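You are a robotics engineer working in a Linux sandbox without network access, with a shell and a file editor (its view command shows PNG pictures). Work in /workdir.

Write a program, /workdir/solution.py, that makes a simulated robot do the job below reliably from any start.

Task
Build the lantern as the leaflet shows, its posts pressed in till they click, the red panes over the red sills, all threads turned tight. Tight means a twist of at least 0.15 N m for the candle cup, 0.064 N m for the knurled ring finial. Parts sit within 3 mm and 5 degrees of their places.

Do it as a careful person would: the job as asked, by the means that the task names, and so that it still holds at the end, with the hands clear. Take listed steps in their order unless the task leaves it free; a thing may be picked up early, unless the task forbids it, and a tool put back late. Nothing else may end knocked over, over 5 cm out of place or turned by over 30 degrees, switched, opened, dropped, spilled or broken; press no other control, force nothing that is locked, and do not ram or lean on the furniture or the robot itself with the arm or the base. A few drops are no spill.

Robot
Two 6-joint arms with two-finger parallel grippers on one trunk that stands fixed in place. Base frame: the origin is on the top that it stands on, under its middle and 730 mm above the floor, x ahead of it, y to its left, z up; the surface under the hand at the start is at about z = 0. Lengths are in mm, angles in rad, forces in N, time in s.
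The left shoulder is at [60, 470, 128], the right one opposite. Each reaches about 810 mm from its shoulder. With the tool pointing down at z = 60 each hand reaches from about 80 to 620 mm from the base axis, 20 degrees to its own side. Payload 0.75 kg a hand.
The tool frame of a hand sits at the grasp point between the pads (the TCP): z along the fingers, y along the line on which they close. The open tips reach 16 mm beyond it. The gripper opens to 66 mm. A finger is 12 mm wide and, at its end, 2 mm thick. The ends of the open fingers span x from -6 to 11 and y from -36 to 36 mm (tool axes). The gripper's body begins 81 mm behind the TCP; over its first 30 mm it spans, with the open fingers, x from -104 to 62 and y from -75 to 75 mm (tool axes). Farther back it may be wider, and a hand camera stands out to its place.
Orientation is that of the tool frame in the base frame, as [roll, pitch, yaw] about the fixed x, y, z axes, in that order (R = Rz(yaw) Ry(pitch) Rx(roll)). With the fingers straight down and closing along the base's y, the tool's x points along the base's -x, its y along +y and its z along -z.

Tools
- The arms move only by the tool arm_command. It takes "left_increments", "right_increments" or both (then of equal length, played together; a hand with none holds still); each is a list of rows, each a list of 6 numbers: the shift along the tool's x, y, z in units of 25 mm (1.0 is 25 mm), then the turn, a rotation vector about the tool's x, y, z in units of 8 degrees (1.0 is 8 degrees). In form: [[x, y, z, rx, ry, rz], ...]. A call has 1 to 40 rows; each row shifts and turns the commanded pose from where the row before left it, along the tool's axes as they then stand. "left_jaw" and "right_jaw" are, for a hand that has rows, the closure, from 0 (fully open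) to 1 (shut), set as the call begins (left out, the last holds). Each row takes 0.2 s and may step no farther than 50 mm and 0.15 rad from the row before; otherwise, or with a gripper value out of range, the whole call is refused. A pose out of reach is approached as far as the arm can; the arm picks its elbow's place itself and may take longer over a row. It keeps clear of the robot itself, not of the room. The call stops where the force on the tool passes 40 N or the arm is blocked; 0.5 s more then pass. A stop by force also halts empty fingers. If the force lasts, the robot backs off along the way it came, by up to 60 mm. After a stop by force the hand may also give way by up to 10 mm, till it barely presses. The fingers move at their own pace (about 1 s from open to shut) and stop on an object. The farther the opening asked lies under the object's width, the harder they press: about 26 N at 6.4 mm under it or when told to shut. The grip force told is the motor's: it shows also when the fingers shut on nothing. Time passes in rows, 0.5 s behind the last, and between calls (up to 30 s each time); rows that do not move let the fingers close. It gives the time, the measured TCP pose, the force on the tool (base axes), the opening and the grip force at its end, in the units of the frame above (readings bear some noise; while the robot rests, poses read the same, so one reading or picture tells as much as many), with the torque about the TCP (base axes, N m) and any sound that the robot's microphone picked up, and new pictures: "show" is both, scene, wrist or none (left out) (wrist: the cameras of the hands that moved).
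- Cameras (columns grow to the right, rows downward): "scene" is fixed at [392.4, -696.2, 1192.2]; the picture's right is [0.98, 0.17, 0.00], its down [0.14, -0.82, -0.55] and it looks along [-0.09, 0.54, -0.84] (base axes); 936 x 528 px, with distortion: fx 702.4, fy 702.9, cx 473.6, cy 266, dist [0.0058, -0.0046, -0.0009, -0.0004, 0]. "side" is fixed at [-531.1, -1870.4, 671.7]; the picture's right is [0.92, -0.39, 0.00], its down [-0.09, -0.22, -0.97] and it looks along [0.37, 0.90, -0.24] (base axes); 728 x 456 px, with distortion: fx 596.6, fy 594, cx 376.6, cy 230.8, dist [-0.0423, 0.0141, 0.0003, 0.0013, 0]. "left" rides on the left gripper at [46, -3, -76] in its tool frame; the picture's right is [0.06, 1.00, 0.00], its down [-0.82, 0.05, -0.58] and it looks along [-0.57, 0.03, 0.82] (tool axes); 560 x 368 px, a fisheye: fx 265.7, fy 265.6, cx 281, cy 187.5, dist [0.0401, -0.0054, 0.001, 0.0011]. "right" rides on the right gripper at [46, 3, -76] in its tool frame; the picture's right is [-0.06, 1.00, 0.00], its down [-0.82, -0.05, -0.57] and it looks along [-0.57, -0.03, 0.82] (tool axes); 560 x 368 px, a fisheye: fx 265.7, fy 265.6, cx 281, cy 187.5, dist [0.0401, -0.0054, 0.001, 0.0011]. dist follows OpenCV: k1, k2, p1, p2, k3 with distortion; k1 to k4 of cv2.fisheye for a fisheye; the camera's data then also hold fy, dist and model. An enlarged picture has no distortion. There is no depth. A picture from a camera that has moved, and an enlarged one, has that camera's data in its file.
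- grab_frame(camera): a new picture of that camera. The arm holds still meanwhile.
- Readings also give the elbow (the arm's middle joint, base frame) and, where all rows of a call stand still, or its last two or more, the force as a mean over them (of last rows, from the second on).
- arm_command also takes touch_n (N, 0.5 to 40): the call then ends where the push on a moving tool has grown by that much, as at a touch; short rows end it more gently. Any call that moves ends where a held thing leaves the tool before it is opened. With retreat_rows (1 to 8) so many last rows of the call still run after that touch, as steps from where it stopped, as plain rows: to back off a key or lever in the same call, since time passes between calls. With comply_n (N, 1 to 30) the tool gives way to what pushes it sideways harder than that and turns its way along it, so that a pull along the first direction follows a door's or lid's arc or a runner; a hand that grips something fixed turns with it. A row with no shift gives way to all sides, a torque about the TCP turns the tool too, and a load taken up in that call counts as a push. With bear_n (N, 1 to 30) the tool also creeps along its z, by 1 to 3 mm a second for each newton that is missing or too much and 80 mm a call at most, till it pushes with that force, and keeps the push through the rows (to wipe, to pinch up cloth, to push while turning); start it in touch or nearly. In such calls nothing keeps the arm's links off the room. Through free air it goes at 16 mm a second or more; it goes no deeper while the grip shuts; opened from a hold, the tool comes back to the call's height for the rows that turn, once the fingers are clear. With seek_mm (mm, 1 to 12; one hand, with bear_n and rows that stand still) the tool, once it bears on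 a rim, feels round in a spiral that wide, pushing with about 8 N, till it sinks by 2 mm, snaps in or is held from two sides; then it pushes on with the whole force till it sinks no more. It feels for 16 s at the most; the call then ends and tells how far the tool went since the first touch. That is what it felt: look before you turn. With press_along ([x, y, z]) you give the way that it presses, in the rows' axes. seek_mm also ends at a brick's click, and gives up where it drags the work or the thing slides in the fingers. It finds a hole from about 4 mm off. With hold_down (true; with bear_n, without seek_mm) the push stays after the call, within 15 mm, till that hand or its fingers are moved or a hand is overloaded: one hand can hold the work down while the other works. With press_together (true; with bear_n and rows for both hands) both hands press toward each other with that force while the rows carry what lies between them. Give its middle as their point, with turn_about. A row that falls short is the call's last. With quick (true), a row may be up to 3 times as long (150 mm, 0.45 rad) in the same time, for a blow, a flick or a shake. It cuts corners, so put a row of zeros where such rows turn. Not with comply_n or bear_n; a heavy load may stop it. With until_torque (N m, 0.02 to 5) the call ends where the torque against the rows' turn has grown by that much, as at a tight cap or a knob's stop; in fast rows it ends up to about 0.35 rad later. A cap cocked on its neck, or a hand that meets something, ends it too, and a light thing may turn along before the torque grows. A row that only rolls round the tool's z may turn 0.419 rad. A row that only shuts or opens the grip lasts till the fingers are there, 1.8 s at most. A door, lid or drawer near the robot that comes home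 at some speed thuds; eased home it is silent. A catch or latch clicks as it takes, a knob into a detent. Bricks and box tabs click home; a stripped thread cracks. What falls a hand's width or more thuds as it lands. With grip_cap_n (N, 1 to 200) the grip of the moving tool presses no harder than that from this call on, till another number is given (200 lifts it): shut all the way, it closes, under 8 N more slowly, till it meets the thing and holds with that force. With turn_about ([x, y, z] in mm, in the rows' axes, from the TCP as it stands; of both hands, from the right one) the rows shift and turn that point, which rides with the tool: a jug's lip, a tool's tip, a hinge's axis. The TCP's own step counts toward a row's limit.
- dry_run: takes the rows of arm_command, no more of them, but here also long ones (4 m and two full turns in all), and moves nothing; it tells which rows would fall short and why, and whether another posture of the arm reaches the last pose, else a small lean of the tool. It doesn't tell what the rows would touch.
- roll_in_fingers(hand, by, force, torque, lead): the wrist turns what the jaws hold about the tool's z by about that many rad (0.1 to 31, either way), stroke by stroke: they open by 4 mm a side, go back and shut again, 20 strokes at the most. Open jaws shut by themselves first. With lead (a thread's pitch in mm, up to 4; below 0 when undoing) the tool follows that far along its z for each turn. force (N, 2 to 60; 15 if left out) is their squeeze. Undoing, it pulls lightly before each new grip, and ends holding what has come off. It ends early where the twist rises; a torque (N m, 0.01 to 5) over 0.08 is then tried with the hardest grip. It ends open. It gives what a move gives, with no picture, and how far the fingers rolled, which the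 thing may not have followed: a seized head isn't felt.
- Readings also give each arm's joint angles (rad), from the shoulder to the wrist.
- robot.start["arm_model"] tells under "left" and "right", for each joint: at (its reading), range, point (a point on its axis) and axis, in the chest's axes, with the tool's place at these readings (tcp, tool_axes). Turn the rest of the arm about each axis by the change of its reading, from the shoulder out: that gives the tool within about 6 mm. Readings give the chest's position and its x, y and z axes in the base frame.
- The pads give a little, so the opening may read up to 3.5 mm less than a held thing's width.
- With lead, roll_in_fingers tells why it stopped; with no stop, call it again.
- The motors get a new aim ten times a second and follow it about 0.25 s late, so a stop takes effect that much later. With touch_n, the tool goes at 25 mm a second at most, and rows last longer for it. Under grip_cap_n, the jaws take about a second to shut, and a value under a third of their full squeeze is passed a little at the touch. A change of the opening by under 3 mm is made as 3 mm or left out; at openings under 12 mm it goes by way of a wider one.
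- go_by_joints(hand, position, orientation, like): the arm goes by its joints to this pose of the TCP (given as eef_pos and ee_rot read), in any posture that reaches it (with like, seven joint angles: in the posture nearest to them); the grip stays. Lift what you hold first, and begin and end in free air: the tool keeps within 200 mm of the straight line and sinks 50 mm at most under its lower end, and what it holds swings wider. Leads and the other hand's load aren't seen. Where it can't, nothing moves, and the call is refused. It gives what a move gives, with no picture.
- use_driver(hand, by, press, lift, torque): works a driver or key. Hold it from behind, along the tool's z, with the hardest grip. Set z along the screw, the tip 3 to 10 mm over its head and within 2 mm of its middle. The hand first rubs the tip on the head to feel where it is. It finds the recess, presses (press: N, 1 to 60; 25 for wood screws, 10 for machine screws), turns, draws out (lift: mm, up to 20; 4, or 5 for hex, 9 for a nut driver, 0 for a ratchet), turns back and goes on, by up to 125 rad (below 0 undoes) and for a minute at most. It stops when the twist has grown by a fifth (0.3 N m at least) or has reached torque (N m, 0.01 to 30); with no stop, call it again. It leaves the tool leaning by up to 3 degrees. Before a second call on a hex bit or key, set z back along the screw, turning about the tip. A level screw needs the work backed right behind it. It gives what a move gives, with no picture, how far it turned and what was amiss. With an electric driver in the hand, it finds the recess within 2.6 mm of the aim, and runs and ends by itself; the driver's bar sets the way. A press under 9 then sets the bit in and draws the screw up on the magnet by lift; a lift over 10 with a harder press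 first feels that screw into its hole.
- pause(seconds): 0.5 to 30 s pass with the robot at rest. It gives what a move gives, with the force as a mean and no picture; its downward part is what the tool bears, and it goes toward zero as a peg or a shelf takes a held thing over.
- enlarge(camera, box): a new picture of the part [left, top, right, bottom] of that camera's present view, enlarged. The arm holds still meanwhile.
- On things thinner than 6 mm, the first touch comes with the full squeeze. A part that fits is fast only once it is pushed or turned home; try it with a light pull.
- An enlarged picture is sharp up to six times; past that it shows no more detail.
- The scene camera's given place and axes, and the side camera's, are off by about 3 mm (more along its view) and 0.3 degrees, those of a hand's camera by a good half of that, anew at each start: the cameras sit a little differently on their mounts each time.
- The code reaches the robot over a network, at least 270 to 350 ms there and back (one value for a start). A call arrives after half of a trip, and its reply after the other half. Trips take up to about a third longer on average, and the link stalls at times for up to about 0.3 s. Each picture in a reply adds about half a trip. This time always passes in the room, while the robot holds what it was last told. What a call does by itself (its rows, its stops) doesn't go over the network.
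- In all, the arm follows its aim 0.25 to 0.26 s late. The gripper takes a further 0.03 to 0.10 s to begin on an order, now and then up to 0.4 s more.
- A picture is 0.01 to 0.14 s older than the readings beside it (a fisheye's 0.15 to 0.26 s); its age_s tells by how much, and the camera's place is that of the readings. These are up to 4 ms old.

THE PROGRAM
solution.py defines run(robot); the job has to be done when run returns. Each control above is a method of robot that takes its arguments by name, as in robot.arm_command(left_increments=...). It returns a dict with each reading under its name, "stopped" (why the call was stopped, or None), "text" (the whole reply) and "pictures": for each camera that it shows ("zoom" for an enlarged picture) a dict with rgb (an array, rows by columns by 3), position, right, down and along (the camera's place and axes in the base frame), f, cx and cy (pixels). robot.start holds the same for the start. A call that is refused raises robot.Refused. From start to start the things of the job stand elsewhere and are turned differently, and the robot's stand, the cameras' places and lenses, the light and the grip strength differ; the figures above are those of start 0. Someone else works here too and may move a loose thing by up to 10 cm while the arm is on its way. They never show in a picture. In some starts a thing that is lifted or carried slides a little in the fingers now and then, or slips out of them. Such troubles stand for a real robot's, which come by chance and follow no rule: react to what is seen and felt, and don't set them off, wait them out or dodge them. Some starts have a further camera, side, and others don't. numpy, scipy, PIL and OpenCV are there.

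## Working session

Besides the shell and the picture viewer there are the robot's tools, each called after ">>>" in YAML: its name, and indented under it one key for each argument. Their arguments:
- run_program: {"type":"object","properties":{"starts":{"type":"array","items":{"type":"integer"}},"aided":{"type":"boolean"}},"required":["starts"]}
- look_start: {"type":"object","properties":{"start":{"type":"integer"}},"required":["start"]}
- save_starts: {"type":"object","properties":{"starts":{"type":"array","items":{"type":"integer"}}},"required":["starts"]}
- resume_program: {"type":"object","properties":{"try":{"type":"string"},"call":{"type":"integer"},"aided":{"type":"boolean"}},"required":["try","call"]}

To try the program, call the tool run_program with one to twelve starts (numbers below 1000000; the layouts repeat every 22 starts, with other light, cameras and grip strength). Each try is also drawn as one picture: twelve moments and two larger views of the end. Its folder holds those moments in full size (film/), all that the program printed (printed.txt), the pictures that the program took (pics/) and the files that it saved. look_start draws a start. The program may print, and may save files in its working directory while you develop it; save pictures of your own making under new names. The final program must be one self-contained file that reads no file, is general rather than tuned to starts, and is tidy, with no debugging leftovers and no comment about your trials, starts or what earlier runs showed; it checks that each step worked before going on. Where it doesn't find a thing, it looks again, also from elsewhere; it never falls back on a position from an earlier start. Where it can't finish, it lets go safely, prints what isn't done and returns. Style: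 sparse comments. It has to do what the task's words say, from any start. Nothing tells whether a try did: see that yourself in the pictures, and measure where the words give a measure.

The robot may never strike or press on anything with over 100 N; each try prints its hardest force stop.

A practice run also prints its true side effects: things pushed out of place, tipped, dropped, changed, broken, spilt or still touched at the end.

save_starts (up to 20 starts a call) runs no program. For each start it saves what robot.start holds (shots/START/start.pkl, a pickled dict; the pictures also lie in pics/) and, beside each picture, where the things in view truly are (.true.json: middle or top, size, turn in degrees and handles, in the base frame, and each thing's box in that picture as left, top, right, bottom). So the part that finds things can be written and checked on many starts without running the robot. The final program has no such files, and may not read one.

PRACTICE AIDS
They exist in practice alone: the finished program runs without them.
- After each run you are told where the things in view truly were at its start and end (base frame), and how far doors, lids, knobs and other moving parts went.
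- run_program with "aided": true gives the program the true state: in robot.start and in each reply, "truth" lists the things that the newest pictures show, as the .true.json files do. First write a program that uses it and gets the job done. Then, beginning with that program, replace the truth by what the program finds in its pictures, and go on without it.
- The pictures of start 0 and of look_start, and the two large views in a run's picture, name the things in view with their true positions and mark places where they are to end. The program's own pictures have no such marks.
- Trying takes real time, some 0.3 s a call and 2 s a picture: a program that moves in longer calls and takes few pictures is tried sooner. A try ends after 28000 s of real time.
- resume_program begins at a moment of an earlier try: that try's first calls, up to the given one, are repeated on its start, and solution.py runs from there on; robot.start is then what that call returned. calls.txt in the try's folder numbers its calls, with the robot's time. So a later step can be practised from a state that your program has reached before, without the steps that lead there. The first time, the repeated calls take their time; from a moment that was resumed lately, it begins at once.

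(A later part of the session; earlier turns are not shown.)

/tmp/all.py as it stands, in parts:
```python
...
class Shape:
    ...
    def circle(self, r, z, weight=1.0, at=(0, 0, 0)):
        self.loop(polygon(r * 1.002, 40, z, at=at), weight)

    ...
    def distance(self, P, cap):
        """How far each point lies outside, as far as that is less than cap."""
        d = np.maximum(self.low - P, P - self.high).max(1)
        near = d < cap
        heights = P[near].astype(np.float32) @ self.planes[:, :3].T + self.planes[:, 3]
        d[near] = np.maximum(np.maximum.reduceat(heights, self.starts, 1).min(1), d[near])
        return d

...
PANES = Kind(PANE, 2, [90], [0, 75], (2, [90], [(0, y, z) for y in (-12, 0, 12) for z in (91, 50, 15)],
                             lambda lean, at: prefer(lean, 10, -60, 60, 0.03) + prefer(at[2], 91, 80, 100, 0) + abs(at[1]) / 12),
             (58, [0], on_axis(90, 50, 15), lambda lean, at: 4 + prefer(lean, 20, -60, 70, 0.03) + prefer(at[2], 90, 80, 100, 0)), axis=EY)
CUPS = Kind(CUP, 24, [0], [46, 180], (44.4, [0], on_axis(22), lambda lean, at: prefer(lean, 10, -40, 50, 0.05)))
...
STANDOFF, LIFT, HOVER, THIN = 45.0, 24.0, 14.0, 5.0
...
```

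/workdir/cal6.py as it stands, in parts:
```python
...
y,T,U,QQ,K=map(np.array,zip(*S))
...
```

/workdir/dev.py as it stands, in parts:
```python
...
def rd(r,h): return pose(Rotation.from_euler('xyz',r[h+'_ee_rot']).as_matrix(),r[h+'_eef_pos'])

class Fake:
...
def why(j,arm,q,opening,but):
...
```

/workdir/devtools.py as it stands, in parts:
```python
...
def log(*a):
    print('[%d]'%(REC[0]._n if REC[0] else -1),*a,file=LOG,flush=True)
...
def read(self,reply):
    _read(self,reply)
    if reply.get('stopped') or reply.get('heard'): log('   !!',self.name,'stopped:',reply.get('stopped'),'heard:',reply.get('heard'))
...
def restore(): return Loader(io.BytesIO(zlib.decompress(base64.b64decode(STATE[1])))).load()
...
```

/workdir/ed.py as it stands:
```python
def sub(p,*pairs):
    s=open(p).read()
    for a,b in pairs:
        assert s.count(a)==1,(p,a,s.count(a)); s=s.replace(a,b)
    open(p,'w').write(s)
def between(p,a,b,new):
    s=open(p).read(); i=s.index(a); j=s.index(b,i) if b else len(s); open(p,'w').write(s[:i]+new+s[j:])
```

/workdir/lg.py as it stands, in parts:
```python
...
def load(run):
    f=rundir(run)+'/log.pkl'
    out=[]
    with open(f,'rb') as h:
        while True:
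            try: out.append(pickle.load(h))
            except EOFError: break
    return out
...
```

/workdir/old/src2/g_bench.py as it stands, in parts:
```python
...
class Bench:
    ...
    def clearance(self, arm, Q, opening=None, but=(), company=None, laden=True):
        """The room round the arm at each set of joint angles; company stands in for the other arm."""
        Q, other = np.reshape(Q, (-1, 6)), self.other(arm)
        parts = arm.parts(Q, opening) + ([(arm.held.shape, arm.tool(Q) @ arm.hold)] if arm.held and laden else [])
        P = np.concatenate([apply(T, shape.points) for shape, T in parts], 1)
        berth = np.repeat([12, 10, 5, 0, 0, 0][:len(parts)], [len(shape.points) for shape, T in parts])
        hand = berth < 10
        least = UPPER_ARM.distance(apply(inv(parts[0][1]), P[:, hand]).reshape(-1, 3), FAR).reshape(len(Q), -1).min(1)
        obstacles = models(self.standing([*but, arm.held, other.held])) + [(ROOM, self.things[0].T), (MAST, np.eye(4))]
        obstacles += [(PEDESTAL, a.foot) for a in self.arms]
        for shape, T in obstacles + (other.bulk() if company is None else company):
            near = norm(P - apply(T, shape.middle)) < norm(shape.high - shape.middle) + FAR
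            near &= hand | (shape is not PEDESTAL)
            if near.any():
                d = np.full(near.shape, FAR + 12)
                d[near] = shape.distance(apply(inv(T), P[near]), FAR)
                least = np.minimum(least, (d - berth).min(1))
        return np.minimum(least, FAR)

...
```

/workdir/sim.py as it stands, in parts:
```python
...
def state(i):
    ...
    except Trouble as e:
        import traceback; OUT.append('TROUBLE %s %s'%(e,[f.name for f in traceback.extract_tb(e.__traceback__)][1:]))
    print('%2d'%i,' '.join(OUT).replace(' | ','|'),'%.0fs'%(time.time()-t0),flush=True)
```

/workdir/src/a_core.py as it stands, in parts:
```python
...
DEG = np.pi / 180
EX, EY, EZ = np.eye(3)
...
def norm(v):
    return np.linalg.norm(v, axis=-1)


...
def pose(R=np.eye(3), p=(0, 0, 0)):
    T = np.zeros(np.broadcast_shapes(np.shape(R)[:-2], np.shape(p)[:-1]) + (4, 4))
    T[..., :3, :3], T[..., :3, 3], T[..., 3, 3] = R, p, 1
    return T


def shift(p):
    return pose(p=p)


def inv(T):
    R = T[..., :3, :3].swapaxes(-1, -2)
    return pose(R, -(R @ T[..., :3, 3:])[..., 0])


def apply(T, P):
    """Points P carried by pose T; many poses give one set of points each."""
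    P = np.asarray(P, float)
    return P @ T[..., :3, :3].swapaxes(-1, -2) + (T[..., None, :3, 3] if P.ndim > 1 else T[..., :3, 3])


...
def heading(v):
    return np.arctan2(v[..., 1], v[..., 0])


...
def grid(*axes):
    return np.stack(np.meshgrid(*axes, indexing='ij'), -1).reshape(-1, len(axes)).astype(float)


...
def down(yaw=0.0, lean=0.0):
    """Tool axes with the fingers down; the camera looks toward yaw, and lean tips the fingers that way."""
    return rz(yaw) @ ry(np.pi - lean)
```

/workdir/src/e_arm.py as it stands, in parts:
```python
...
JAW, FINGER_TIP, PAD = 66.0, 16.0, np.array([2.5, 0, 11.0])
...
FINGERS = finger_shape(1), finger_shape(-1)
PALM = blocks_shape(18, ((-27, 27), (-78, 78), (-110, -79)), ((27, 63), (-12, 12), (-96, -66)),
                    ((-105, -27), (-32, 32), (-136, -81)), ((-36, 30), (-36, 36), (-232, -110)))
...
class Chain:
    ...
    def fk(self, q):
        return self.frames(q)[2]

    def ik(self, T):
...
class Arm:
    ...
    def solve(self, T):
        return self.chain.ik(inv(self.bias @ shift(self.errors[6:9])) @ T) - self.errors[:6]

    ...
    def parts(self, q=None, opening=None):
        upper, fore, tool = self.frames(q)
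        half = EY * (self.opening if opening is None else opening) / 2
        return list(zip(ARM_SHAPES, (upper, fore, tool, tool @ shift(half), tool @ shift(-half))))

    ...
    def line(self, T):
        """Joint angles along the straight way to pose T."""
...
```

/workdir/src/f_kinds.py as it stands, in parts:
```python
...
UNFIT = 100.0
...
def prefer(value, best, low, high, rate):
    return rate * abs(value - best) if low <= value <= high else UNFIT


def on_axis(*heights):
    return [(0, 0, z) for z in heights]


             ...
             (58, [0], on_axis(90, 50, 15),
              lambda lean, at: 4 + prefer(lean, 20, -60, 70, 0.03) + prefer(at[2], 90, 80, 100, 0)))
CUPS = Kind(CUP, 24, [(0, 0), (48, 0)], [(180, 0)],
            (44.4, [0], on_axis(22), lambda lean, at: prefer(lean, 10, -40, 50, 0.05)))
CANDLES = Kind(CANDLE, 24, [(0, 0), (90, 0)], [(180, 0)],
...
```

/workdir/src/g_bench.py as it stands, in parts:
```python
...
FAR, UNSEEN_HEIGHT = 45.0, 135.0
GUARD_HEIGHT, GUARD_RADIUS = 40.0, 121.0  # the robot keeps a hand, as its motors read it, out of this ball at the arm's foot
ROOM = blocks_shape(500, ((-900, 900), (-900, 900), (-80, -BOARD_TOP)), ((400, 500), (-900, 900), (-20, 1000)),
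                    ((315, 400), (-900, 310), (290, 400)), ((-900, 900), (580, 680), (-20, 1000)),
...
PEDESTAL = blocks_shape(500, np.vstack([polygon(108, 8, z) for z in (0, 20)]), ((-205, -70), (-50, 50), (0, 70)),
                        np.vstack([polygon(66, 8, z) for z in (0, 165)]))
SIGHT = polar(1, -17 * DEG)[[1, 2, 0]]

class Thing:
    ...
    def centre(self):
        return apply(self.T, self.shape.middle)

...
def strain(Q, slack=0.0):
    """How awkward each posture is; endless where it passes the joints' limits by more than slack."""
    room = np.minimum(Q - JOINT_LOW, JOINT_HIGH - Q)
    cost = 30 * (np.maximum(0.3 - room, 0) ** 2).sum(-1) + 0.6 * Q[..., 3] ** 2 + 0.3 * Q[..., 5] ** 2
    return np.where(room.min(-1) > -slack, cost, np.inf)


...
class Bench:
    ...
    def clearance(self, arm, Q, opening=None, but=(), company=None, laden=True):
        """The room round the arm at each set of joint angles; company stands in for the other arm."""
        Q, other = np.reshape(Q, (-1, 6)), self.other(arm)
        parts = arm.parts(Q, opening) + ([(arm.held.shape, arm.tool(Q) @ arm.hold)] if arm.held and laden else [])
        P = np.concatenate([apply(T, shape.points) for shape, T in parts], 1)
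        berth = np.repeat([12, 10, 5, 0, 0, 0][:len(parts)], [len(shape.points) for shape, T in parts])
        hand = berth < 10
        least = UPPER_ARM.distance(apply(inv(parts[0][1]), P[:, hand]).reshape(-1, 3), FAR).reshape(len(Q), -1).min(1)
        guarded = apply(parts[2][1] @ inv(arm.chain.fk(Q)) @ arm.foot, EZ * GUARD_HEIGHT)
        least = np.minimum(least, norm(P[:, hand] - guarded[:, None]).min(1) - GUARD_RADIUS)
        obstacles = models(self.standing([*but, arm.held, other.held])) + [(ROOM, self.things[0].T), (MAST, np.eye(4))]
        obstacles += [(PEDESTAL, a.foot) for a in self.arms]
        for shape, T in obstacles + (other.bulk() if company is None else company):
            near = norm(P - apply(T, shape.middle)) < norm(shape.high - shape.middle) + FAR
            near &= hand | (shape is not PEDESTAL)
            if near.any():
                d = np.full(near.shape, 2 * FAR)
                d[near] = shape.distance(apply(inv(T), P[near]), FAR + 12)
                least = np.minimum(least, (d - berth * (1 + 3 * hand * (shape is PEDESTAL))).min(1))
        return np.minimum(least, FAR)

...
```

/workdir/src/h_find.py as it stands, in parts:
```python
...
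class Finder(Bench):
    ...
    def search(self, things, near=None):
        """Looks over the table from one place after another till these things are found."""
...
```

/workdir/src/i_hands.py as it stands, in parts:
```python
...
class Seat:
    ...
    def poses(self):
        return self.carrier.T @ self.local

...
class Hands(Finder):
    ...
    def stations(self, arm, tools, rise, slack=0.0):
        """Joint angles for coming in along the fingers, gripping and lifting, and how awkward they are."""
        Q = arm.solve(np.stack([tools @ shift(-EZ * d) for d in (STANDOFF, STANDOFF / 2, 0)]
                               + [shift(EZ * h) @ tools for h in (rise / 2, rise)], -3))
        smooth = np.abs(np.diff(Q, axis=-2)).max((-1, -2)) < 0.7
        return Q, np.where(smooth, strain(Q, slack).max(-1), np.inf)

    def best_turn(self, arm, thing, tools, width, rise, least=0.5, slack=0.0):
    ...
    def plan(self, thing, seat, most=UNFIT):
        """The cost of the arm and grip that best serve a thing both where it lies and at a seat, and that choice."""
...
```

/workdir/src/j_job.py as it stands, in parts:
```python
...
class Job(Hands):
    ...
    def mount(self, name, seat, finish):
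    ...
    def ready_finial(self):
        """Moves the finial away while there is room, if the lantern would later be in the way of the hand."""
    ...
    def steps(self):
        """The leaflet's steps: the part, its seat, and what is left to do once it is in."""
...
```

```bash
cd /workdir && export OMP_NUM_THREADS=1 OPENBLAS_NUM_THREADS=1 && python - <<'E'
from sim import *
for i in (11,0,6):
  j=state(i); f=j.loose[3]; arm=j.arms[0]; print(i,f.centre,norm((f.centre-arm.chain.shoulder)[:2]))
  for G,w,c in CUPS.grips:
    if c>=100: continue
    tools=f.T@CUPS.turns@G
    Q,b=j.stations(arm,tools,LIFT); o=[]
    for k in np.flatnonzero(np.isfinite(b)):
        g=min(norm(apply(T,s.points)-arm.foot[:3,3]-EZ*40).min() for q in Q[k] for s,T in arm.parts(q,w+8)[2:])
        o.append((round(float(j.clearance(arm,Q[k],w+8,[f],[],False).min()),1),int(k),round(float(b[k]),1),int(g),min(why(j,arm,q,w+8,[f])[0] for q in Q[k])))
    print('lean %.0f'%(np.arctan2(G[0,2],-G[2,2])/DEG),sorted(o)[::-1][:2])
E
grep -h "=take candle cup" runs/01[678]*/log.txt | cut -c1-60 | tr '\n' ';'; grep "=take candle cup\|FOUND candle cup" runs/017_start33/log.txt
```

```text
11 [154. 360.  15.] 144.93909067259943
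lean -40 [(-3.9, 11, 0.1, 117, (2.0, 'palm', 'post')), (-5.7, 18, 0.1, 120, (-1.6, 'f2', 'post'))]
lean -30 [(-6.0, 18, 0.1, 119, (-1.9, 'f2', 'post')), (-6.1, 12, 0.1, 121, (-1.1, 'palm', 'post'))]
lean -20 [(-5.6, 14, 0.0, 134, (-0.6, 'palm', 'post')), (-6.6, 18, 0.1, 116, (-1.6, 'f2', 'post'))]
lean -10 [(-20.4, 18, 0.5, 109, (-8.4, 'up', 'room')), (-21.8, 17, 0.3, 119, (-9.8, 'up', 'room'))]
lean 0 [(-46.6, 18, 1.3, 101, (-34.6, 'up', 'room')), (-46.6, 17, 1.1, 107, (-34.6, 'up', 'room'))]
lean 10 [(-21.9, 6, 2.4, 107, (-9.9, 'up', 'room')), (-25.0, 5, 3.2, 107, (-11.2, 'up', 'room'))]
lean 20 [(-6.7, 6, 2.6, 114, (-1.6, 'f1', 'post')), (-12.1, 5, 4.2, 123, (0.6, 'palm', 'post'))]
lean 30 [(-5.0, 0, 4.2, 121, (0.0, 'palm', 'post')), (-6.6, 6, 3.7, 118, (-2.1, 'f1', 'post'))]
lean 40 [(-4.5, 23, 4.0, 116, (2.3, 'palm', 'post')), (-5.4, 6, 4.8, 120, (-3.2, 'f1', 'post'))]
lean 50 [(-3.4, 23, 5.2, 117, (2.0, 'palm', 'post')), (-6.4, 7, 4.9, 116, (-1.7, 'f1', 'post'))]
0 [ 90. 333.  15.] 140.3835001878782
lean -40 [(12.5, 18, 0.0, 133, (14.3, 'f1', 'room')), (9.0, 17, 0.0, 130, (14.3, 'f1', 'room'))]
lean -30 [(12.6, 18, 0.0, 133, (14.7, 'f1', 'room')), (9.1, 17, 0.0, 130, (14.7, 'f1', 'room'))]
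lean -20 [(11.8, 18, 0.0, 132, (15.2, 'f1', 'room')), (9.4, 17, 0.0, 130, (15.2, 'f1', 'room'))]
lean -10 [(-13.0, 17, 0.3, 115, (-1.0, 'up', 'room')), (-13.6, 18, 0.3, 116, (-1.6, 'up', 'room'))]
lean 0 [(-35.8, 13, 1.7, 92, (-23.8, 'up', 'room')), (-36.1, 22, 1.6, 92, (-24.1, 'up', 'room'))]
lean 10 [(-23.0, 3, 2.6, 107, (-11.0, 'up', 'room')), (-25.6, 9, 2.5, 102, (-13.6, 'up', 'room'))]
lean 20 [(-11.2, 3, 3.2, 113, (8.8, 'palm', 'ped')), (-11.8, 9, 2.6, 109, (12.9, 'f2', 'ped'))]
lean 30 [(-3.9, 3, 4.4, 117, (10.4, 'f1', 'ped')), (-7.6, 9, 3.6, 113, (14.1, 'f2', 'ped'))]
lean 40 [(-5.9, 9, 4.8, 115, (1.3, 'palm', 'post')), (-8.3, 2, 4.2, 112, (8.5, 'f1', 'ped'))]
lean 50 [(-9.5, 10, 4.9, 111, (-3.1, 'palm', 'post')), (-12.9, 1, 4.5, 108, (7.1, 'f1', 'ped'))]
6 [143. 327.  15.] 165.25575997525777
lean -40 [(12.9, 17, 0.1, 137, (12.9, 'f1', 'board')), (10.3, 18, 0.1, 142, (10.9, 'f1', 'board'))]
lean -30 [(12.3, 17, 0.1, 134, (13.0, 'f1', 'board')), (10.3, 18, 0.1, 141, (11.0, 'f1', 'board'))]
lean -20 [(-6.1, 21, 0.0, 154, (-1.1, 'palm', 'post')), (-6.6, 20, 0.0, 152, (-0.9, 'palm', 'post'))]
lean -10 [(-29.9, 2, 0.7, 115, (-17.9, 'up', 'room')), (-31.1, 1, 0.4, 121, (-19.1, 'up', 'room'))]
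lean 0 [(-57.6, 10, 4.5, 91, (-45.6, 'up', 'room')), (-57.7, 11, 2.6, 98, (-45.7, 'up', 'room'))]
lean 10 [(-31.0, 12, 2.0, 126, (-19.0, 'up', 'room')), (-32.0, 13, 1.8, 119, (-20.0, 'up', 'room'))]
lean 20 [(-13.8, 7, 4.9, 137, (-1.8, 'up', 'room')), (-13.9, 11, 3.9, 138, (-1.9, 'up', 'room'))]
lean 30 [(10.5, 6, 3.9, 141, (11.4, 'f2', 'board')), (7.5, 5, 2.6, 133, (12.4, 'f2', 'board'))]
lean 40 [(12.9, 5, 3.6, 136, (12.9, 'f2', 'board')), (9.8, 6, 5.0, 142, (11.3, 'f2', 'board'))]
lean 50 [(13.4, 5, 4.7, 137, (13.4, 'f2', 'board')), (11.1, 4, 3.9, 132, (14.2, 'f1', 'room'))]
[39]   =take candle cup left lean 0 w 41.9 hold [ 0.1  0.9  ;[60]   =take candle cup left lean nan w 42.4 hold [ 0.5  0.4;[74]   =take candle cup left lean 10 w 41.8 hold [-0.   0.2 ;[57]   =take candle cup left lean 20 w 42.5 hold [ 0.4  0.7 ;[83]   =take candle cup left lean 10 w 42.7 hold [ 0.4  0.2 ;[52]   =take candle cup left lean 10 w 42.0 hold [-0.   0.2 ;[80]   =take candle cup left lean 30 w 42.7 hold [-0.1  0.4 ;[59]   =take candle cup left lean 20 w 42.7 hold [-0.6 -0.3 ;[77]   =take candle cup left lean 10 w 42.0 hold [-0.2 -0.  ;[57]   =take candle cup left lean 20 w 42.7 hold [ 0.1 -0.1 ;[55]   =take candle cup left lean 0 w 41.5 hold [-0.4  0.5  ;[65]   =take candle cup left lean 10 w 42.5 hold [-0.1  0.1 ;[74]   =take candle cup left lean 10 w 42.7 hold [ 0.6 -0.1 ;[60]   =take candle cup left lean 20 w 42.1 hold [ 1.4  0.5 ;[72]   =take candle cup left lean 30 w 42.6 hold [ 0.5  0.2 ;
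```

```bash
cd /workdir && export OMP_NUM_THREADS=1 OPENBLAS_NUM_THREADS=1 && cat > cal7.py <<'E'
from cal6 import *
side=np.array(sum([[1 if n=='left' else -1]*(2 if re.search(r'\(row (\d+):',t) else 1) for n,Q,t in D],[]))
ok=K>17; rng=np.random.default_rng(int(sys.argv[1]))
def dist(p,n,m):
    C=p[:4*n].reshape(n,4); C=np.vstack([C,C*[1,-1,1,1]]); P=apply(T[ok],C[:,:3]); B=p[4*n:].reshape(m,4); B=np.vstack([B,B*[1,-1,1,1]])
    return (norm(P[:,:,None]-B[:,:3])-C[:,3,None]-B[:,3]).min((1,2))
Y=y[ok]
for n,m in ((2,1),(3,1),(3,2),(4,2),(4,3)):
  best=None
  for k in range(5):
    p=np.r_[np.array([[0,10,-20,40],[0,30,-90,50],[40,0,-90,30],[-60,0,-110,30]])[:n].ravel(),np.array([[0,10,30,90],[30,40,30,60],[0,0,120,40]])[:m].ravel()]; p=p+rng.normal(size=len(p))*12
    r=optimize.least_squares(lambda x:np.r_[np.maximum(dist(x,n,m)*(2*Y-1)+.5,0),(x-p)*.01],p,loss='soft_l1',max_nfev=60)
    if best is None or r.cost<best.cost: best=r
  e=dist(best.x,n,m); print(n,m,round(best.cost),best.x.reshape(-1,4).round().tolist(),np.percentile(e[Y==1],[50,90,99,100]),np.percentile(e[Y==0],[0,1,10]),flush=True)
E
timeout 500 python cal7.py 0
```

```text
2 1 3348 [[-1.0, 33.0, -25.0, 28.0], [-4.0, 30.0, -87.0, 50.0], [9.0, 7.0, 44.0, 96.0]] [-0.9   6.28 13.37 32.97] [-25.27 -13.92  -3.97]
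3 1 3275 [[-1.0, 33.0, -26.0, 41.0], [-4.0, 33.0, -86.0, 61.0], [57.0, 17.0, -124.0, 35.0], [9.0, 7.0, 45.0, 84.0]] [-0.78  6.1  12.43 33.75] [-25.48 -13.9   -4.05]
3 2 2417 [[-1.0, 34.0, -31.0, 35.0], [45.0, 15.0, -117.0, 35.0], [-4.0, 32.0, -91.0, 55.0], [-16.0, 58.0, 61.0, 43.0], [36.0, 24.0, 54.0, 62.0]] [-0.9   4.4  10.23 25.53] [-21.68 -13.57  -2.81]
4 2 2354 [[-1.0, 34.0, -30.0, 42.0], [-3.0, 34.0, -83.0, 58.0], [42.0, 13.0, -120.0, 46.0], [-84.0, -41.0, -123.0, 17.0], [36.0, 24.0, 54.0, 55.0], [-19.0, 31.0, 57.0, 62.0]] [-1.06  4.43  9.56 13.72] [-21.15 -13.92  -3.01]
4 3 2351 [[-1.0, 34.0, -31.0, 34.0], [-3.0, 34.0, -84.0, 51.0], [54.0, -17.0, -110.0, 23.0], [-85.0, 40.0, -121.0, 9.0], [-19.0, 34.0, 57.0, 66.0], [36.0, 24.0, 54.0, 62.0], [4.0, -59.0, 56.0, 33.0]] [-1.    4.35  9.51 13.98] [-20.87 -13.51  -2.97]
```

```bash
cd /workdir && export OMP_NUM_THREADS=1 OPENBLAS_NUM_THREADS=1 && python - <<'E'
from cal6 import *
side=np.array(sum([[1 if n=='left' else -1]*(2 if re.search(r'\(row (\d+):',t) else 1) for n,Q,t in D],[]))
C=np.array([[0,33,-27,124],[0,-33,-27,124],[-3,32,-87,145],[-3,-32,-87,145.]]); P=apply(T,C[:,:3]); e=norm(P-[0,0,45])-C[:,3]; k=e.argmin(1); p=P[np.arange(len(k)),k]; e=e.min(1)
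im=np.full((700,1400,3),255,np.uint8)
for a,s,kk,yy,ee,KK in zip(p,side,k,y,e,K):
    if KK>17 and (yy or KK<40): cv2.circle(im,(int(350+700*(s>0)+heading(a)*150),int(175+350*(kk>1)-ee*5)),2,(0,0,255) if yy else (0,160,0),-1)
for v in (175,525): cv2.line(im,(0,v),(1400,v),(0,0,0))
for u in (350,1050): cv2.line(im,(u,0),(u,700),(0,0,0))
cv2.imwrite('v/a.png',im)
E
```

```text
(no output)
```

View /workdir/v/a.png

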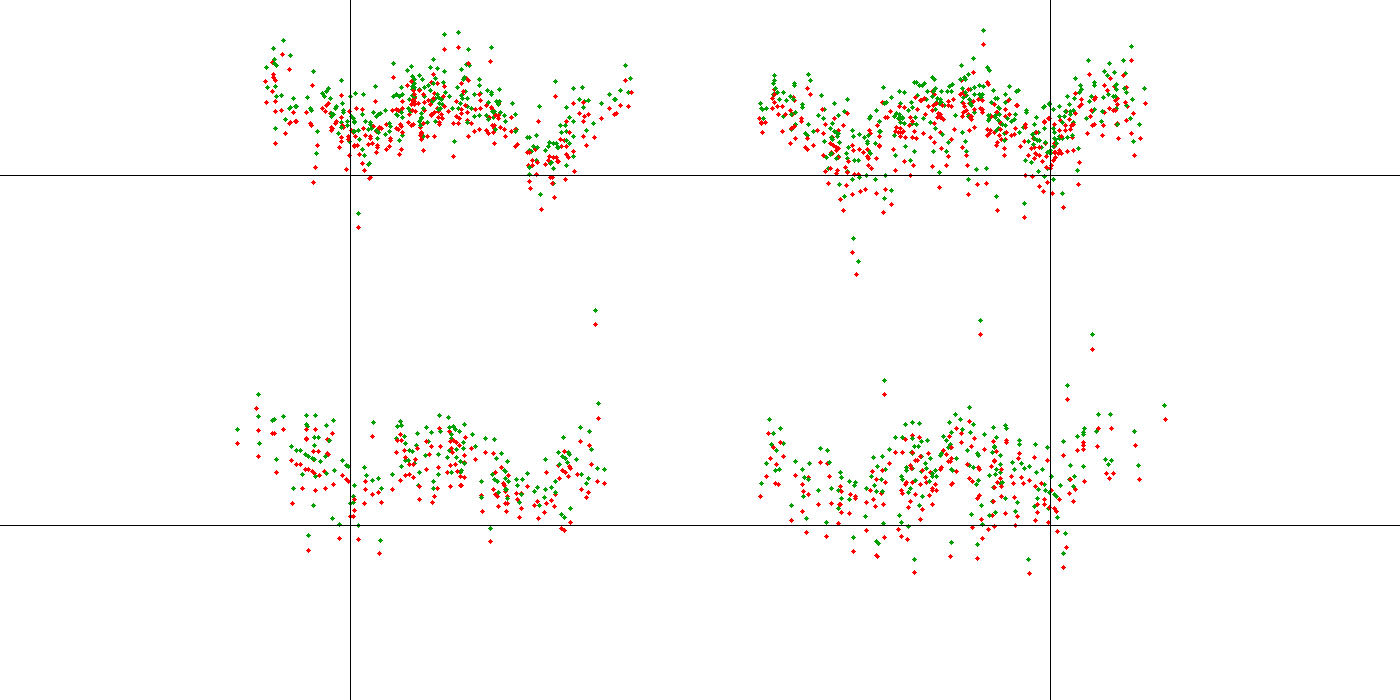

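```bash
cd /workdir && export OMP_NUM_THREADS=1 OPENBLAS_NUM_THREADS=1 && python - <<'E'
from ed import *
sub('src/g_bench.py',
('''GUARD_HEIGHT, GUARD_RADIUS = 40.0, 121.0  # the robot keeps a hand, as its motors read it, out of this ball at the arm's foot
''',''),
('SIGHT = polar','''# Balls (x, y, z, r) on a hand and at its arm's foot, which the robot keeps apart by its own readings.
HAND_GUARD, FOOT_GUARD = (np.vstack([balls, np.multiply(balls, [1, -1, 1, 1])]) for balls in (
    [(0, 34, -30, 42), (-3, 34, -83, 58), (42, 13, -120, 46), (-84, 41, -123, 17)], [(36, 24, 54, 55), (-19, 31, 57, 62)]))
SIGHT = polar'''),
('''        guarded = apply(parts[2][1] @ inv(arm.chain.fk(Q)) @ arm.foot, EZ * GUARD_HEIGHT)
        least = np.minimum(least, norm(P[:, hand] - guarded[:, None]).min(1) - GUARD_RADIUS)
''','''        apart = norm(apply(inv(arm.foot) @ arm.chain.fk(Q), HAND_GUARD[:, :3])[:, :, None] - FOOT_GUARD[:, :3])
        least = np.minimum(least, 0.7 * (apart - HAND_GUARD[:, 3:] - FOOT_GUARD[:, 3]).min((1, 2)))
'''),
('(d - berth * (1 + 3 * hand * (shape is PEDESTAL))).min(1)','(d - berth).min(1)'),
)
sub('src/f_kinds.py',('lambda lean, at: 4 + prefer','lambda lean, at: 15 + prefer'))
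E
cat aims.py | head -30; python - <<'E'
from sim import *
def guard(arm,Q): return (norm(apply(inv(arm.foot) @ arm.chain.fk(np.reshape(Q,(-1,6))), HAND_GUARD[:, :3])[:, :, None] - FOOT_GUARD[:, :3])- HAND_GUARD[:, 3:] - FOOT_GUARD[:, 3]).min((1,2))
for i in (11,15,9,2):
  j=state(i); f=j.loose[3]; arm=j.arms[0]; print(i,f.centre,norm((f.centre-arm.chain.shoulder)[:2])); O=[]
  for G,w,c in CUPS.grips:
    tools=f.T@CUPS.turns@G
    Q,b=j.stations(arm,tools,LIFT); o=[]
    for k in np.flatnonzero(np.isfinite(b)):
        O.append((round(float(j.clearance(arm,Q[k],w+8,[f],[],False).min()),1),'lean %.0f'%(np.arctan2(G[0,2],-G[2,2])/DEG),int(k),round(float(b[k]),1),Q[k]))
  for o in sorted(O,key=lambda o:-o[0])[:4]: print('  ',o[:4],guard(arm,o[4]).round(),[why(j,arm,q,w+8,[f])[0] for q in o[4][::2]])
j=state(0)
for run in ('018_start50','018_start36','018_start37','018_start40'):
  o=[]
  for e in load(run)[:420]:
    if e['name']=='arm_command':
        for arm in j.arms:
            if arm.name+'_increments' in e['kw']:
                g=guard(arm,arm.chain.ik(rd(e['r'],arm.name)))[0]
                if g<8 or 'meet' in e['r']['text']: o.append('%d:%.0f/w%.0f%s'%(e['n'],g,e['r'][arm.name+'_grip_width'],'!'*('meet' in e['r']['text'])))
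  print(run,*o)
E
```

```text
from dev import *
def aims(run):
    L=load(run); s=start_of(int(run.split('start')[1])); s={**L[0]['r'],'pictures':{c:pic(L[0],c) for c in L[0]['r']['pictures']}}
    arms={h:Arm(Fake(s),h) for h in ('left','right')}; A={h:a.chain.fk(a.q) for h,a in arms.items()}; out={}
    for e in L[1:]:
        if e['name']!='arm_command': continue
        h='left' if 'left_increments' in e['kw'] else 'right'
        for r in e['kw'][h+'_increments']: A[h]=A[h]@pose(rot(np.array(r[3:])*8*DEG),np.array(r[:3])*25)
        arms[h].read(e['r']); out[e['n']]=(h,arms[h].chain.ik(A[h]),arms[h].q,e['r'],e['kw'])
    return out,arms
if __name__=='__main__':
  import re
  for run in sys.argv[1:]:
    O,_=aims(run); s=''
    for m in re.finditer(r'\[(\d+)\]   =turn',open(rundir(run)+'/log.txt').read()):
        h,a,q,r,_=O[int(m[1])]; s+='%s:%.0f/%.2f/%.1f  '%(m[1],(a-q)[5]*1000,r[h+'_torque'][2],r[h+'_grasp_force'])
    print(s)
11 [154. 360.  15.] 144.93909067259943
   (-1.8, 'lean 50', 22, 4.4) [24. 12. -3. -2. -0.] [(31.1, 'f2', 'board'), (4.2, 'f2', 'board'), (16.4, 'palm', 'post')]
   (-2.6, 'lean -40', 10, 0.2) [22.  9. -4. -3. -1.] [(20.4, 'palm', 'post'), (4.3, 'f1', 'board'), (16.9, 'palm', 'post')]
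   (-2.7, 'lean 40', 23, 4.0) [35. 19.  4.  5.  7.] [(4.5, 'palm', 'post'), (2.3, 'palm', 'post'), (2.3, 'palm', 'post')]
   (-3.0, 'lean -40', 11, 0.1) [38. 22.  8.  8. 10.] [(2.4, 'palm', 'post'), (2.1, 'palm', 'post'), (2.0, 'palm', 'post')]
15 [139. 311.  15.] 177.57414766795304
   (15.2, 'lean -20', 9, 0.1) [65. 54. 46. 47. 48.] [(33.6, 'up', 'room'), (15.2, 'f1', 'room'), (31.0, 'palm', 'post')]
   (15.2, 'lean -20', 10, 0.0) [76. 65. 56. 57. 58.] [(28.6, 'palm', 'post'), (15.2, 'f1', 'room'), (27.0, 'palm', 'post')]
   (15.2, 'lean 20', 21, 3.1) [62. 51. 42. 43. 45.] [(28.4, 'up', 'room'), (15.2, 'f1', 'room'), (27.8, 'up', 'room')]
   (14.7, 'lean -30', 7, 0.2) [46. 37. 31. 31. 33.] [(52.4, 'up', 'room'), (14.7, 'f1', 'room'), (38.7, 'f1', 'room')]
9 [ 98. 316.  15.] 158.37701853488718
   (15.2, 'lean -20', 8, 0.1) [43. 31. 23. 24. 25.] [(27.6, 'up', 'room'), (15.2, 'f1', 'room'), (28.4, 'up', 'room')]
   (15.2, 'lean -20', 9, 0.0) [54. 42. 33. 33. 35.] [(33.2, 'up', 'room'), (15.2, 'f1', 'room'), (31.7, 'up', 'room')]
   (15.2, 'lean -20', 10, 0.0) [64. 51. 42. 43. 44.] [(33.6, 'up', 'room'), (15.2, 'f1', 'room'), (32.1, 'up', 'room')]
   (15.2, 'lean -20', 11, 0.0) [63. 50. 41. 42. 44.] [(31.1, 'up', 'room'), (15.2, 'f1', 'room'), (29.9, 'up', 'room')]
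2 [216. 492.  15.] 157.64266554457902
   (12.3, 'lean 30', 0, 4.9) [51. 36. 24. 25. 28.] [(20.3, 'palm', 'post'), (12.3, 'f1', 'board'), (28.3, 'palm', 'post')]
   (12.0, 'lean 20', 0, 3.7) [41. 28. 19. 20. 23.] [(32.2, 'palm', 'ped'), (12.0, 'f1', 'board'), (22.2, 'palm', 'ped')]
   (11.7, 'lean -30', 12, 0.0) [54. 40. 28. 29. 31.] [(18.3, 'palm', 'post'), (11.7, 'f2', 'board'), (25.1, 'palm', 'post')]
   (11.3, 'lean -20', 12, 0.0) [44. 32. 23. 24. 26.] [(30.5, 'palm', 'post'), (11.3, 'f2', 'board'), (29.2, 'f2', 'board')]
018_start50 244:5/w54! 246:4/w54! 248:3/w54! 249:3/w54! 252:2/w66 257:7/w54! 258:7/w66 263:7/w54! 264:7/w66 269:6/w54! 270:6/w66 275:7/w54! 276:7/w66 281:7/w54! 282:7/w66
018_start36
018_start37
018_start40 225:5/w54 226:5/w34
```

```bash
cd /workdir && export OMP_NUM_THREADS=1 OPENBLAS_NUM_THREADS=1 && python - <<'E'
from ed import *
sub('src/g_bench.py',('[(36, 24, 54, 55), (-19, 31, 57, 62)]','[(36, 24, 54, 65), (-19, 31, 57, 72)]'))
sub('src/f_kinds.py',('''            (44.4, [0], on_axis(22), lambda lean, at: prefer(lean, 10, -40, 50, 0.05)))''','''            (44.4, [0], on_axis(22), lambda lean, at: prefer(lean, 10, -40, 50, 0.05)),
            (3.3, [0], [(0, side * 21, 23) for side in (1, -1)], lambda lean, at: UNFIT))'''))
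E
python sim.py 11 1 6 | cut -c1-300; python - <<'E'
from sim import *
for run,n in (('018_start39',48),('018_start51',47),('018_start50',64)):
    j=restore(run,n); j.robot=Fake(None); j.first_red=0; OUT.clear(); t0=time.time()
    for a in j.arms: a.bias=np.eye(4)
    try:
        j.ready_finial(); OUT.append('%.0fs'%(time.time()-t0))
        for step in j.steps(): OUT.append('|'); j.mount(*step)
    except Trouble as e:
        import traceback; OUT.append('TROUBLE %s %s'%(e,[f.name for f in traceback.extract_tb(e.__traceback__)][1:]))
    print(run,' '.join(OUT).replace(' | ','|'),'%.0fs'%(time.time()-t0),flush=True)
E
```

```text
11 l100 44s|TROUBLE no way to grip the candle cup ['mount', 'fetch', 'lay_out'] 104s
 1 0s|l10...... (l0/4.8)|r70...|l30...|l30...|l20...|l20...|l20...|l20...|l50.... v6|r20e.... v27|r30.... v0|r40...... v0|r30.... v0|r50.... v6|l0...|l30...|l90...... (l40/2.2) 31s
 6 1s|l30...... (l0/4.8)|r70...|l20...|l20...|l20...|l20...|l20...|l30...|l40.... v0|l60.... v16|r30.... v0|r50.... v6|r30.... v0|r40...... v0|l0...|l20...|r90...... (l40/2.6) 39s
018_start39 r90 46s|l0...... (l0/4.8)|r70 l70...|l20...|l20...|l20...|l20...|l20...|l20...|l60.... v16|l40.... v0|r30.... v0|r50.... v6|r30.... v0|r50.... v6|l0...|l20...|r80...... (l30/2.4) 98s
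018_start51 1s|l40...... (l0/4.8)|r20...|l20...|l20...|l20...|l20...|l20...|l20...|l40.... v0|l60.... v11|r30.... v0|r60.... v11|r40.... v0|r50.... v6|l0...|l20...|l80...... (l30/2.4) 26s
018_start50 1s|l30...... (l0/4.8)|r70...|l20...|l20...|l20...|l20...|l20...|l30...|l40.... v0|r60.... v11|r30.... v0|r50.... v6|r30.... v0|r40.... v0|l0...|l20...|r70...... (l30/2.3) 56s
```

```bash
cd /workdir && export OMP_NUM_THREADS=1 OPENBLAS_NUM_THREADS=1 && grep "=take .* pane" runs/018_start45/log.txt | cut -c1-60; python - <<'E'
from sim import *
def guard(arm,Q): return (norm(apply(inv(arm.foot) @ arm.chain.fk(np.reshape(Q,(-1,6))), HAND_GUARD[:, :3])[:, :, None] - FOOT_GUARD[:, :3])- HAND_GUARD[:, 3:] - FOOT_GUARD[:, 3]).min((1,2))
def lean(G): return np.arctan2(G[:3,2]@np.cross(G[:3,1],EZ),-G[2,2])/DEG
j=state(11); f=j.loose[3]; arm=j.arms[0]; O=[]
print([round(lean(G)) for G,w,c in CUPS.grips if w<5])
for G,w,c in CUPS.grips:
    tools=f.T@CUPS.turns@G
    Q,b=j.stations(arm,tools,LIFT)
    for k in np.flatnonzero(np.isfinite(b)):
        O.append((round(float(j.clearance(arm,Q[k],w+8,[f],[],False).min()),1),w,'lean %.0f'%lean(G),int(k),round(float(b[k]),1),Q[k]))
for o in sorted(O,key=lambda o:-o[0])[:8]: print('  ',o[:5],guard(arm,o[5]).round(),[why(j,arm,q,o[1]+8,[f])[0] for q in o[5][::2]])
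print([t.centre.round() for t in j.things if t.name=='post'][::2])
j=state(1)
for k,step in enumerate(j.steps()):
    if k==9: break
    j.mount(*step)
seat=step[1]; print(step[0],seat.poses[0][:3,3]); O=[]
for arm in j.arms:
  for G,w,c in PANES.grips:
    if c<15:
        Q,b=j.stations(arm,shift(EZ*seat.drop)@seat.poses@G,seat.rise)
        for k in np.flatnonzero(np.isfinite(b)):
            O.append((round(float(b[k]+c),1),arm.name,round(lean(G)),round(float(j.clearance(arm,Q[k],w+8,[],[],False).min()),1),[round(float(j.best_turn(arm,p,p.T@PANES.turns@G,w,44)[0]),1) for p in j.things if p.name==step[0] and not p.placed]))
print(*sorted(O)[:14],sep='\n'); print([j.plan(p,seat)[0] for p in j.things if p.name==step[0] and not p.placed])
E
```

```text
[590]   =take red pane left lean 50 w 1.1 hold [ 0.6 -0.  -0
[633]   =take brass pane right lean 20 w 57.0 hold [-0.7  0.
[663]   =take red pane right lean 30 w 1.1 hold [-0.2  0.  -
[693]   =take brass pane right lean 50 w 1.3 hold [ 1.   0. 
[723]   =take red pane right lean 30 w 1.1 hold [ 0.2  0.  -
[755]   =take brass pane right lean 50 w 1.3 hold [-0.   0. 
[-30, -20, -20, -10, -10, 0, 0, 10, 10, 20, 20, 30, 30]
   (-3.0, 44.4, 'lean -40', 11, 0.1) [28. 12. -2. -2. -0.] [(2.4, 'palm', 'post'), (2.1, 'palm', 'post'), (2.0, 'palm', 'post')]
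   (-3.0, 44.4, 'lean 50', 23, 5.2) [32. 15. -1. -1.  1.] [(5.4, 'palm', 'post'), (2.1, 'palm', 'post'), (2.1, 'palm', 'post')]
   (-4.0, 44.4, 'lean 40', 23, 4.0) [25.  9. -6. -5. -3.] [(4.5, 'palm', 'post'), (2.3, 'palm', 'post'), (2.3, 'palm', 'post')]
   (-4.0, 3.3, 'lean 30', 0, 5.2) [23.  9. -4. -3. -0.] [(4.6, 'palm', 'post'), (1.0, 'palm', 'post'), (1.8, 'palm', 'post')]
   (-4.6, 3.3, 'lean 30', 0, 3.4) [34. 19.  6.  8. 10.] [(2.6, 'palm', 'post'), (0.4, 'palm', 'post'), (1.7, 'palm', 'post')]
   (-4.9, 3.3, 'lean -20', 19, 0.2) [12.  1. -7. -6. -3.] [(-1.4, 'f2', 'post'), (-1.9, 'f2', 'post'), (-1.2, 'f2', 'post')]
   (-5.0, 44.4, 'lean 30', 0, 4.2) [28. 12. -1.  0.  3.] [(3.2, 'palm', 'post'), (0.0, 'palm', 'post'), (0.0, 'palm', 'post')]
   (-5.1, 3.3, 'lean 30', 7, 2.2) [16.  3. -6. -5. -2.] [(-1.8, 'f1', 'post'), (-2.5, 'f1', 'post'), (-1.4, 'f1', 'post')]
[array([280., 195.,  73.]), array([281., 255.,  73.]), array([283., 315.,  73.])]
brass pane [352.86 -33.06  34.  ]
(1.3, 'left', 40, 16.9, [inf, inf, inf])
(2.1, 'left', 50, 14.2, [inf, inf, inf])
(2.3, 'left', 30, 10.2, [inf, inf, inf])
(2.3, 'left', 30, 17.1, [inf, inf, inf])
(2.3, 'left', 40, 11.5, [inf, inf, inf])
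(2.3, 'left', 40, 12.0, [inf, inf, inf])
(3.0, 'left', 50, 12.9, [inf, inf, inf])
(3.1, 'left', 50, 9.9, [inf, inf, inf])
(3.3, 'left', 60, 11.8, [inf, inf, inf])
(3.4, 'left', -40, 15.9, [inf, inf, inf])
(3.5, 'left', -50, 13.3, [inf, inf, inf])
(3.8, 'left', -60, 10.9, [inf, inf, inf])
(4.1, 'left', -30, 17.1, [inf, inf, inf])
(4.2, 'left', 60, 11.6, [inf, inf, inf])
[np.float64(23.76382744328693), np.float64(23.87360708419491), np.float64(22.820580051297426)]
```

```bash
cd /workdir && export OMP_NUM_THREADS=1 OPENBLAS_NUM_THREADS=1 && python - <<'E'
from sim import *
import re
def guard(arm,Q): return 10+(norm(apply(inv(arm.foot) @ arm.chain.fk(np.reshape(Q,(-1,6))), HAND_GUARD[:, :3])[:, :, None] - FOOT_GUARD[:, :3])- HAND_GUARD[:, 3:] - FOOT_GUARD[:, 3]).min((1,2))
j=state(11); f=j.loose[3]; arm=j.arms[0]
E=[restore(d[5:],int(re.search(r'\[(\d+)\] CHECKPOINT',open(d+'/log.txt').read())[1])).arms[0].errors for d in sorted(glob.glob('runs/018*'))]
posts=[t for t in j.things if t.name=='post']; PP=np.vstack([apply(t.T,t.shape.points) for t in posts if norm(t.centre-f.centre)<180])
X=grid(np.arange(0,360,5),np.arange(-70,71,5),[-6,0,6],[22,26]); T=pose(down(X[:,0]*DEG,X[:,1]*DEG),f.T[:3,3]+EZ*X[:,3:])@shift(-PAD+EY*X[:,2:3])
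ok=np.isfinite(strain(arm.solve(T)))&(apply(T,PALM.corners)[...,2].min(1)>16); X,T=X[ok],T[ok]
P=apply(inv(T),PP); d=np.min([s.distance((P-o).reshape(-1,3),40).reshape(len(T),-1) for s,o in ((PALM,0),(FINGERS[0],EY*30),(FINGERS[1],-EY*30))],0); w=P[np.arange(len(T)),d.argmin(1)]; d=d.min(1)
ok=d>-1; X,T,d,w=X[ok],T[ok],d[ok],w[ok]
for e in [0*E[0]]+E:
    arm.errors=e; g=guard(arm,arm.solve(T)); s=''
    for m in (X[:,2]==0,X[:,2]<9):
        k=np.argmax(np.minimum(g-6,d-2)-99*~m); s+=' | %s guard %.0f post %.0f at %s'%(X[k],g[k],d[k],w[k].round())
    print(s)
E
```

```text
 | [110.  10.   0.  26.] guard 10 post 10 at [ 37. -44. -97.] | [110.  10.   0.  26.] guard 10 post 10 at [ 37. -44. -97.]
 | [110.  10.   0.  26.] guard 8 post 10 at [ 37. -44. -97.] | [110.  10.   0.  26.] guard 8 post 10 at [ 37. -44. -97.]
 | [110.  10.   0.  26.] guard 7 post 10 at [ 37. -44. -97.] | [110.  10.   0.  26.] guard 7 post 10 at [ 37. -44. -97.]
 | [110.  10.   0.  26.] guard 2 post 10 at [ 37. -44. -97.] | [110.  15.  -6.  26.] guard 5 post 0 at [ 27. -38. -99.]
 | [165.  20.   0.  26.] guard 8 post 1 at [  28.   27. -105.] | [160.  20.  -6.  26.] guard 10 post 3 at [ 44.  15. -93.]
 | [110.  10.   0.  26.] guard 5 post 10 at [ 37. -44. -97.] | [295.   0.  -6.  26.] guard 6 post 2 at [-107.   18.  -89.]
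 | [110.   5.   0.  26.] guard 15 post 17 at [ 46. -44. -93.] | [115.   5.  -6.  22.] guard 17 post 13 at [ 57. -25. -98.]
 | [75. 50.  0. 22.] guard 5 post -1 at [ -12.  -77. -109.] | [295.   0.  -6.  26.] guard 4 post 2 at [-107.   18.  -89.]
 | [110.  10.   0.  26.] guard 10 post 10 at [ 37. -44. -97.] | [110.  10.   0.  26.] guard 10 post 10 at [ 37. -44. -97.]
 | [65. 55.  0. 22.] guard 15 post 12 at [ -37.  -90. -100.] | [115.   5.  -6.  26.] guard 17 post 13 at [ 57. -25. -94.]
 | [110.  10.   0.  26.] guard 9 post 10 at [ 37. -44. -97.] | [110.  10.   0.  26.] guard 9 post 10 at [ 37. -44. -97.]
 | [115.   0.   0.  26.] guard 22 post 19 at [ 66. -31. -89.] | [115.   0.   0.  26.] guard 22 post 19 at [ 66. -31. -89.]
 | [110.  10.   0.  26.] guard 10 post 10 at [ 37. -44. -97.] | [110.  10.   0.  26.] guard 10 post 10 at [ 37. -44. -97.]
```

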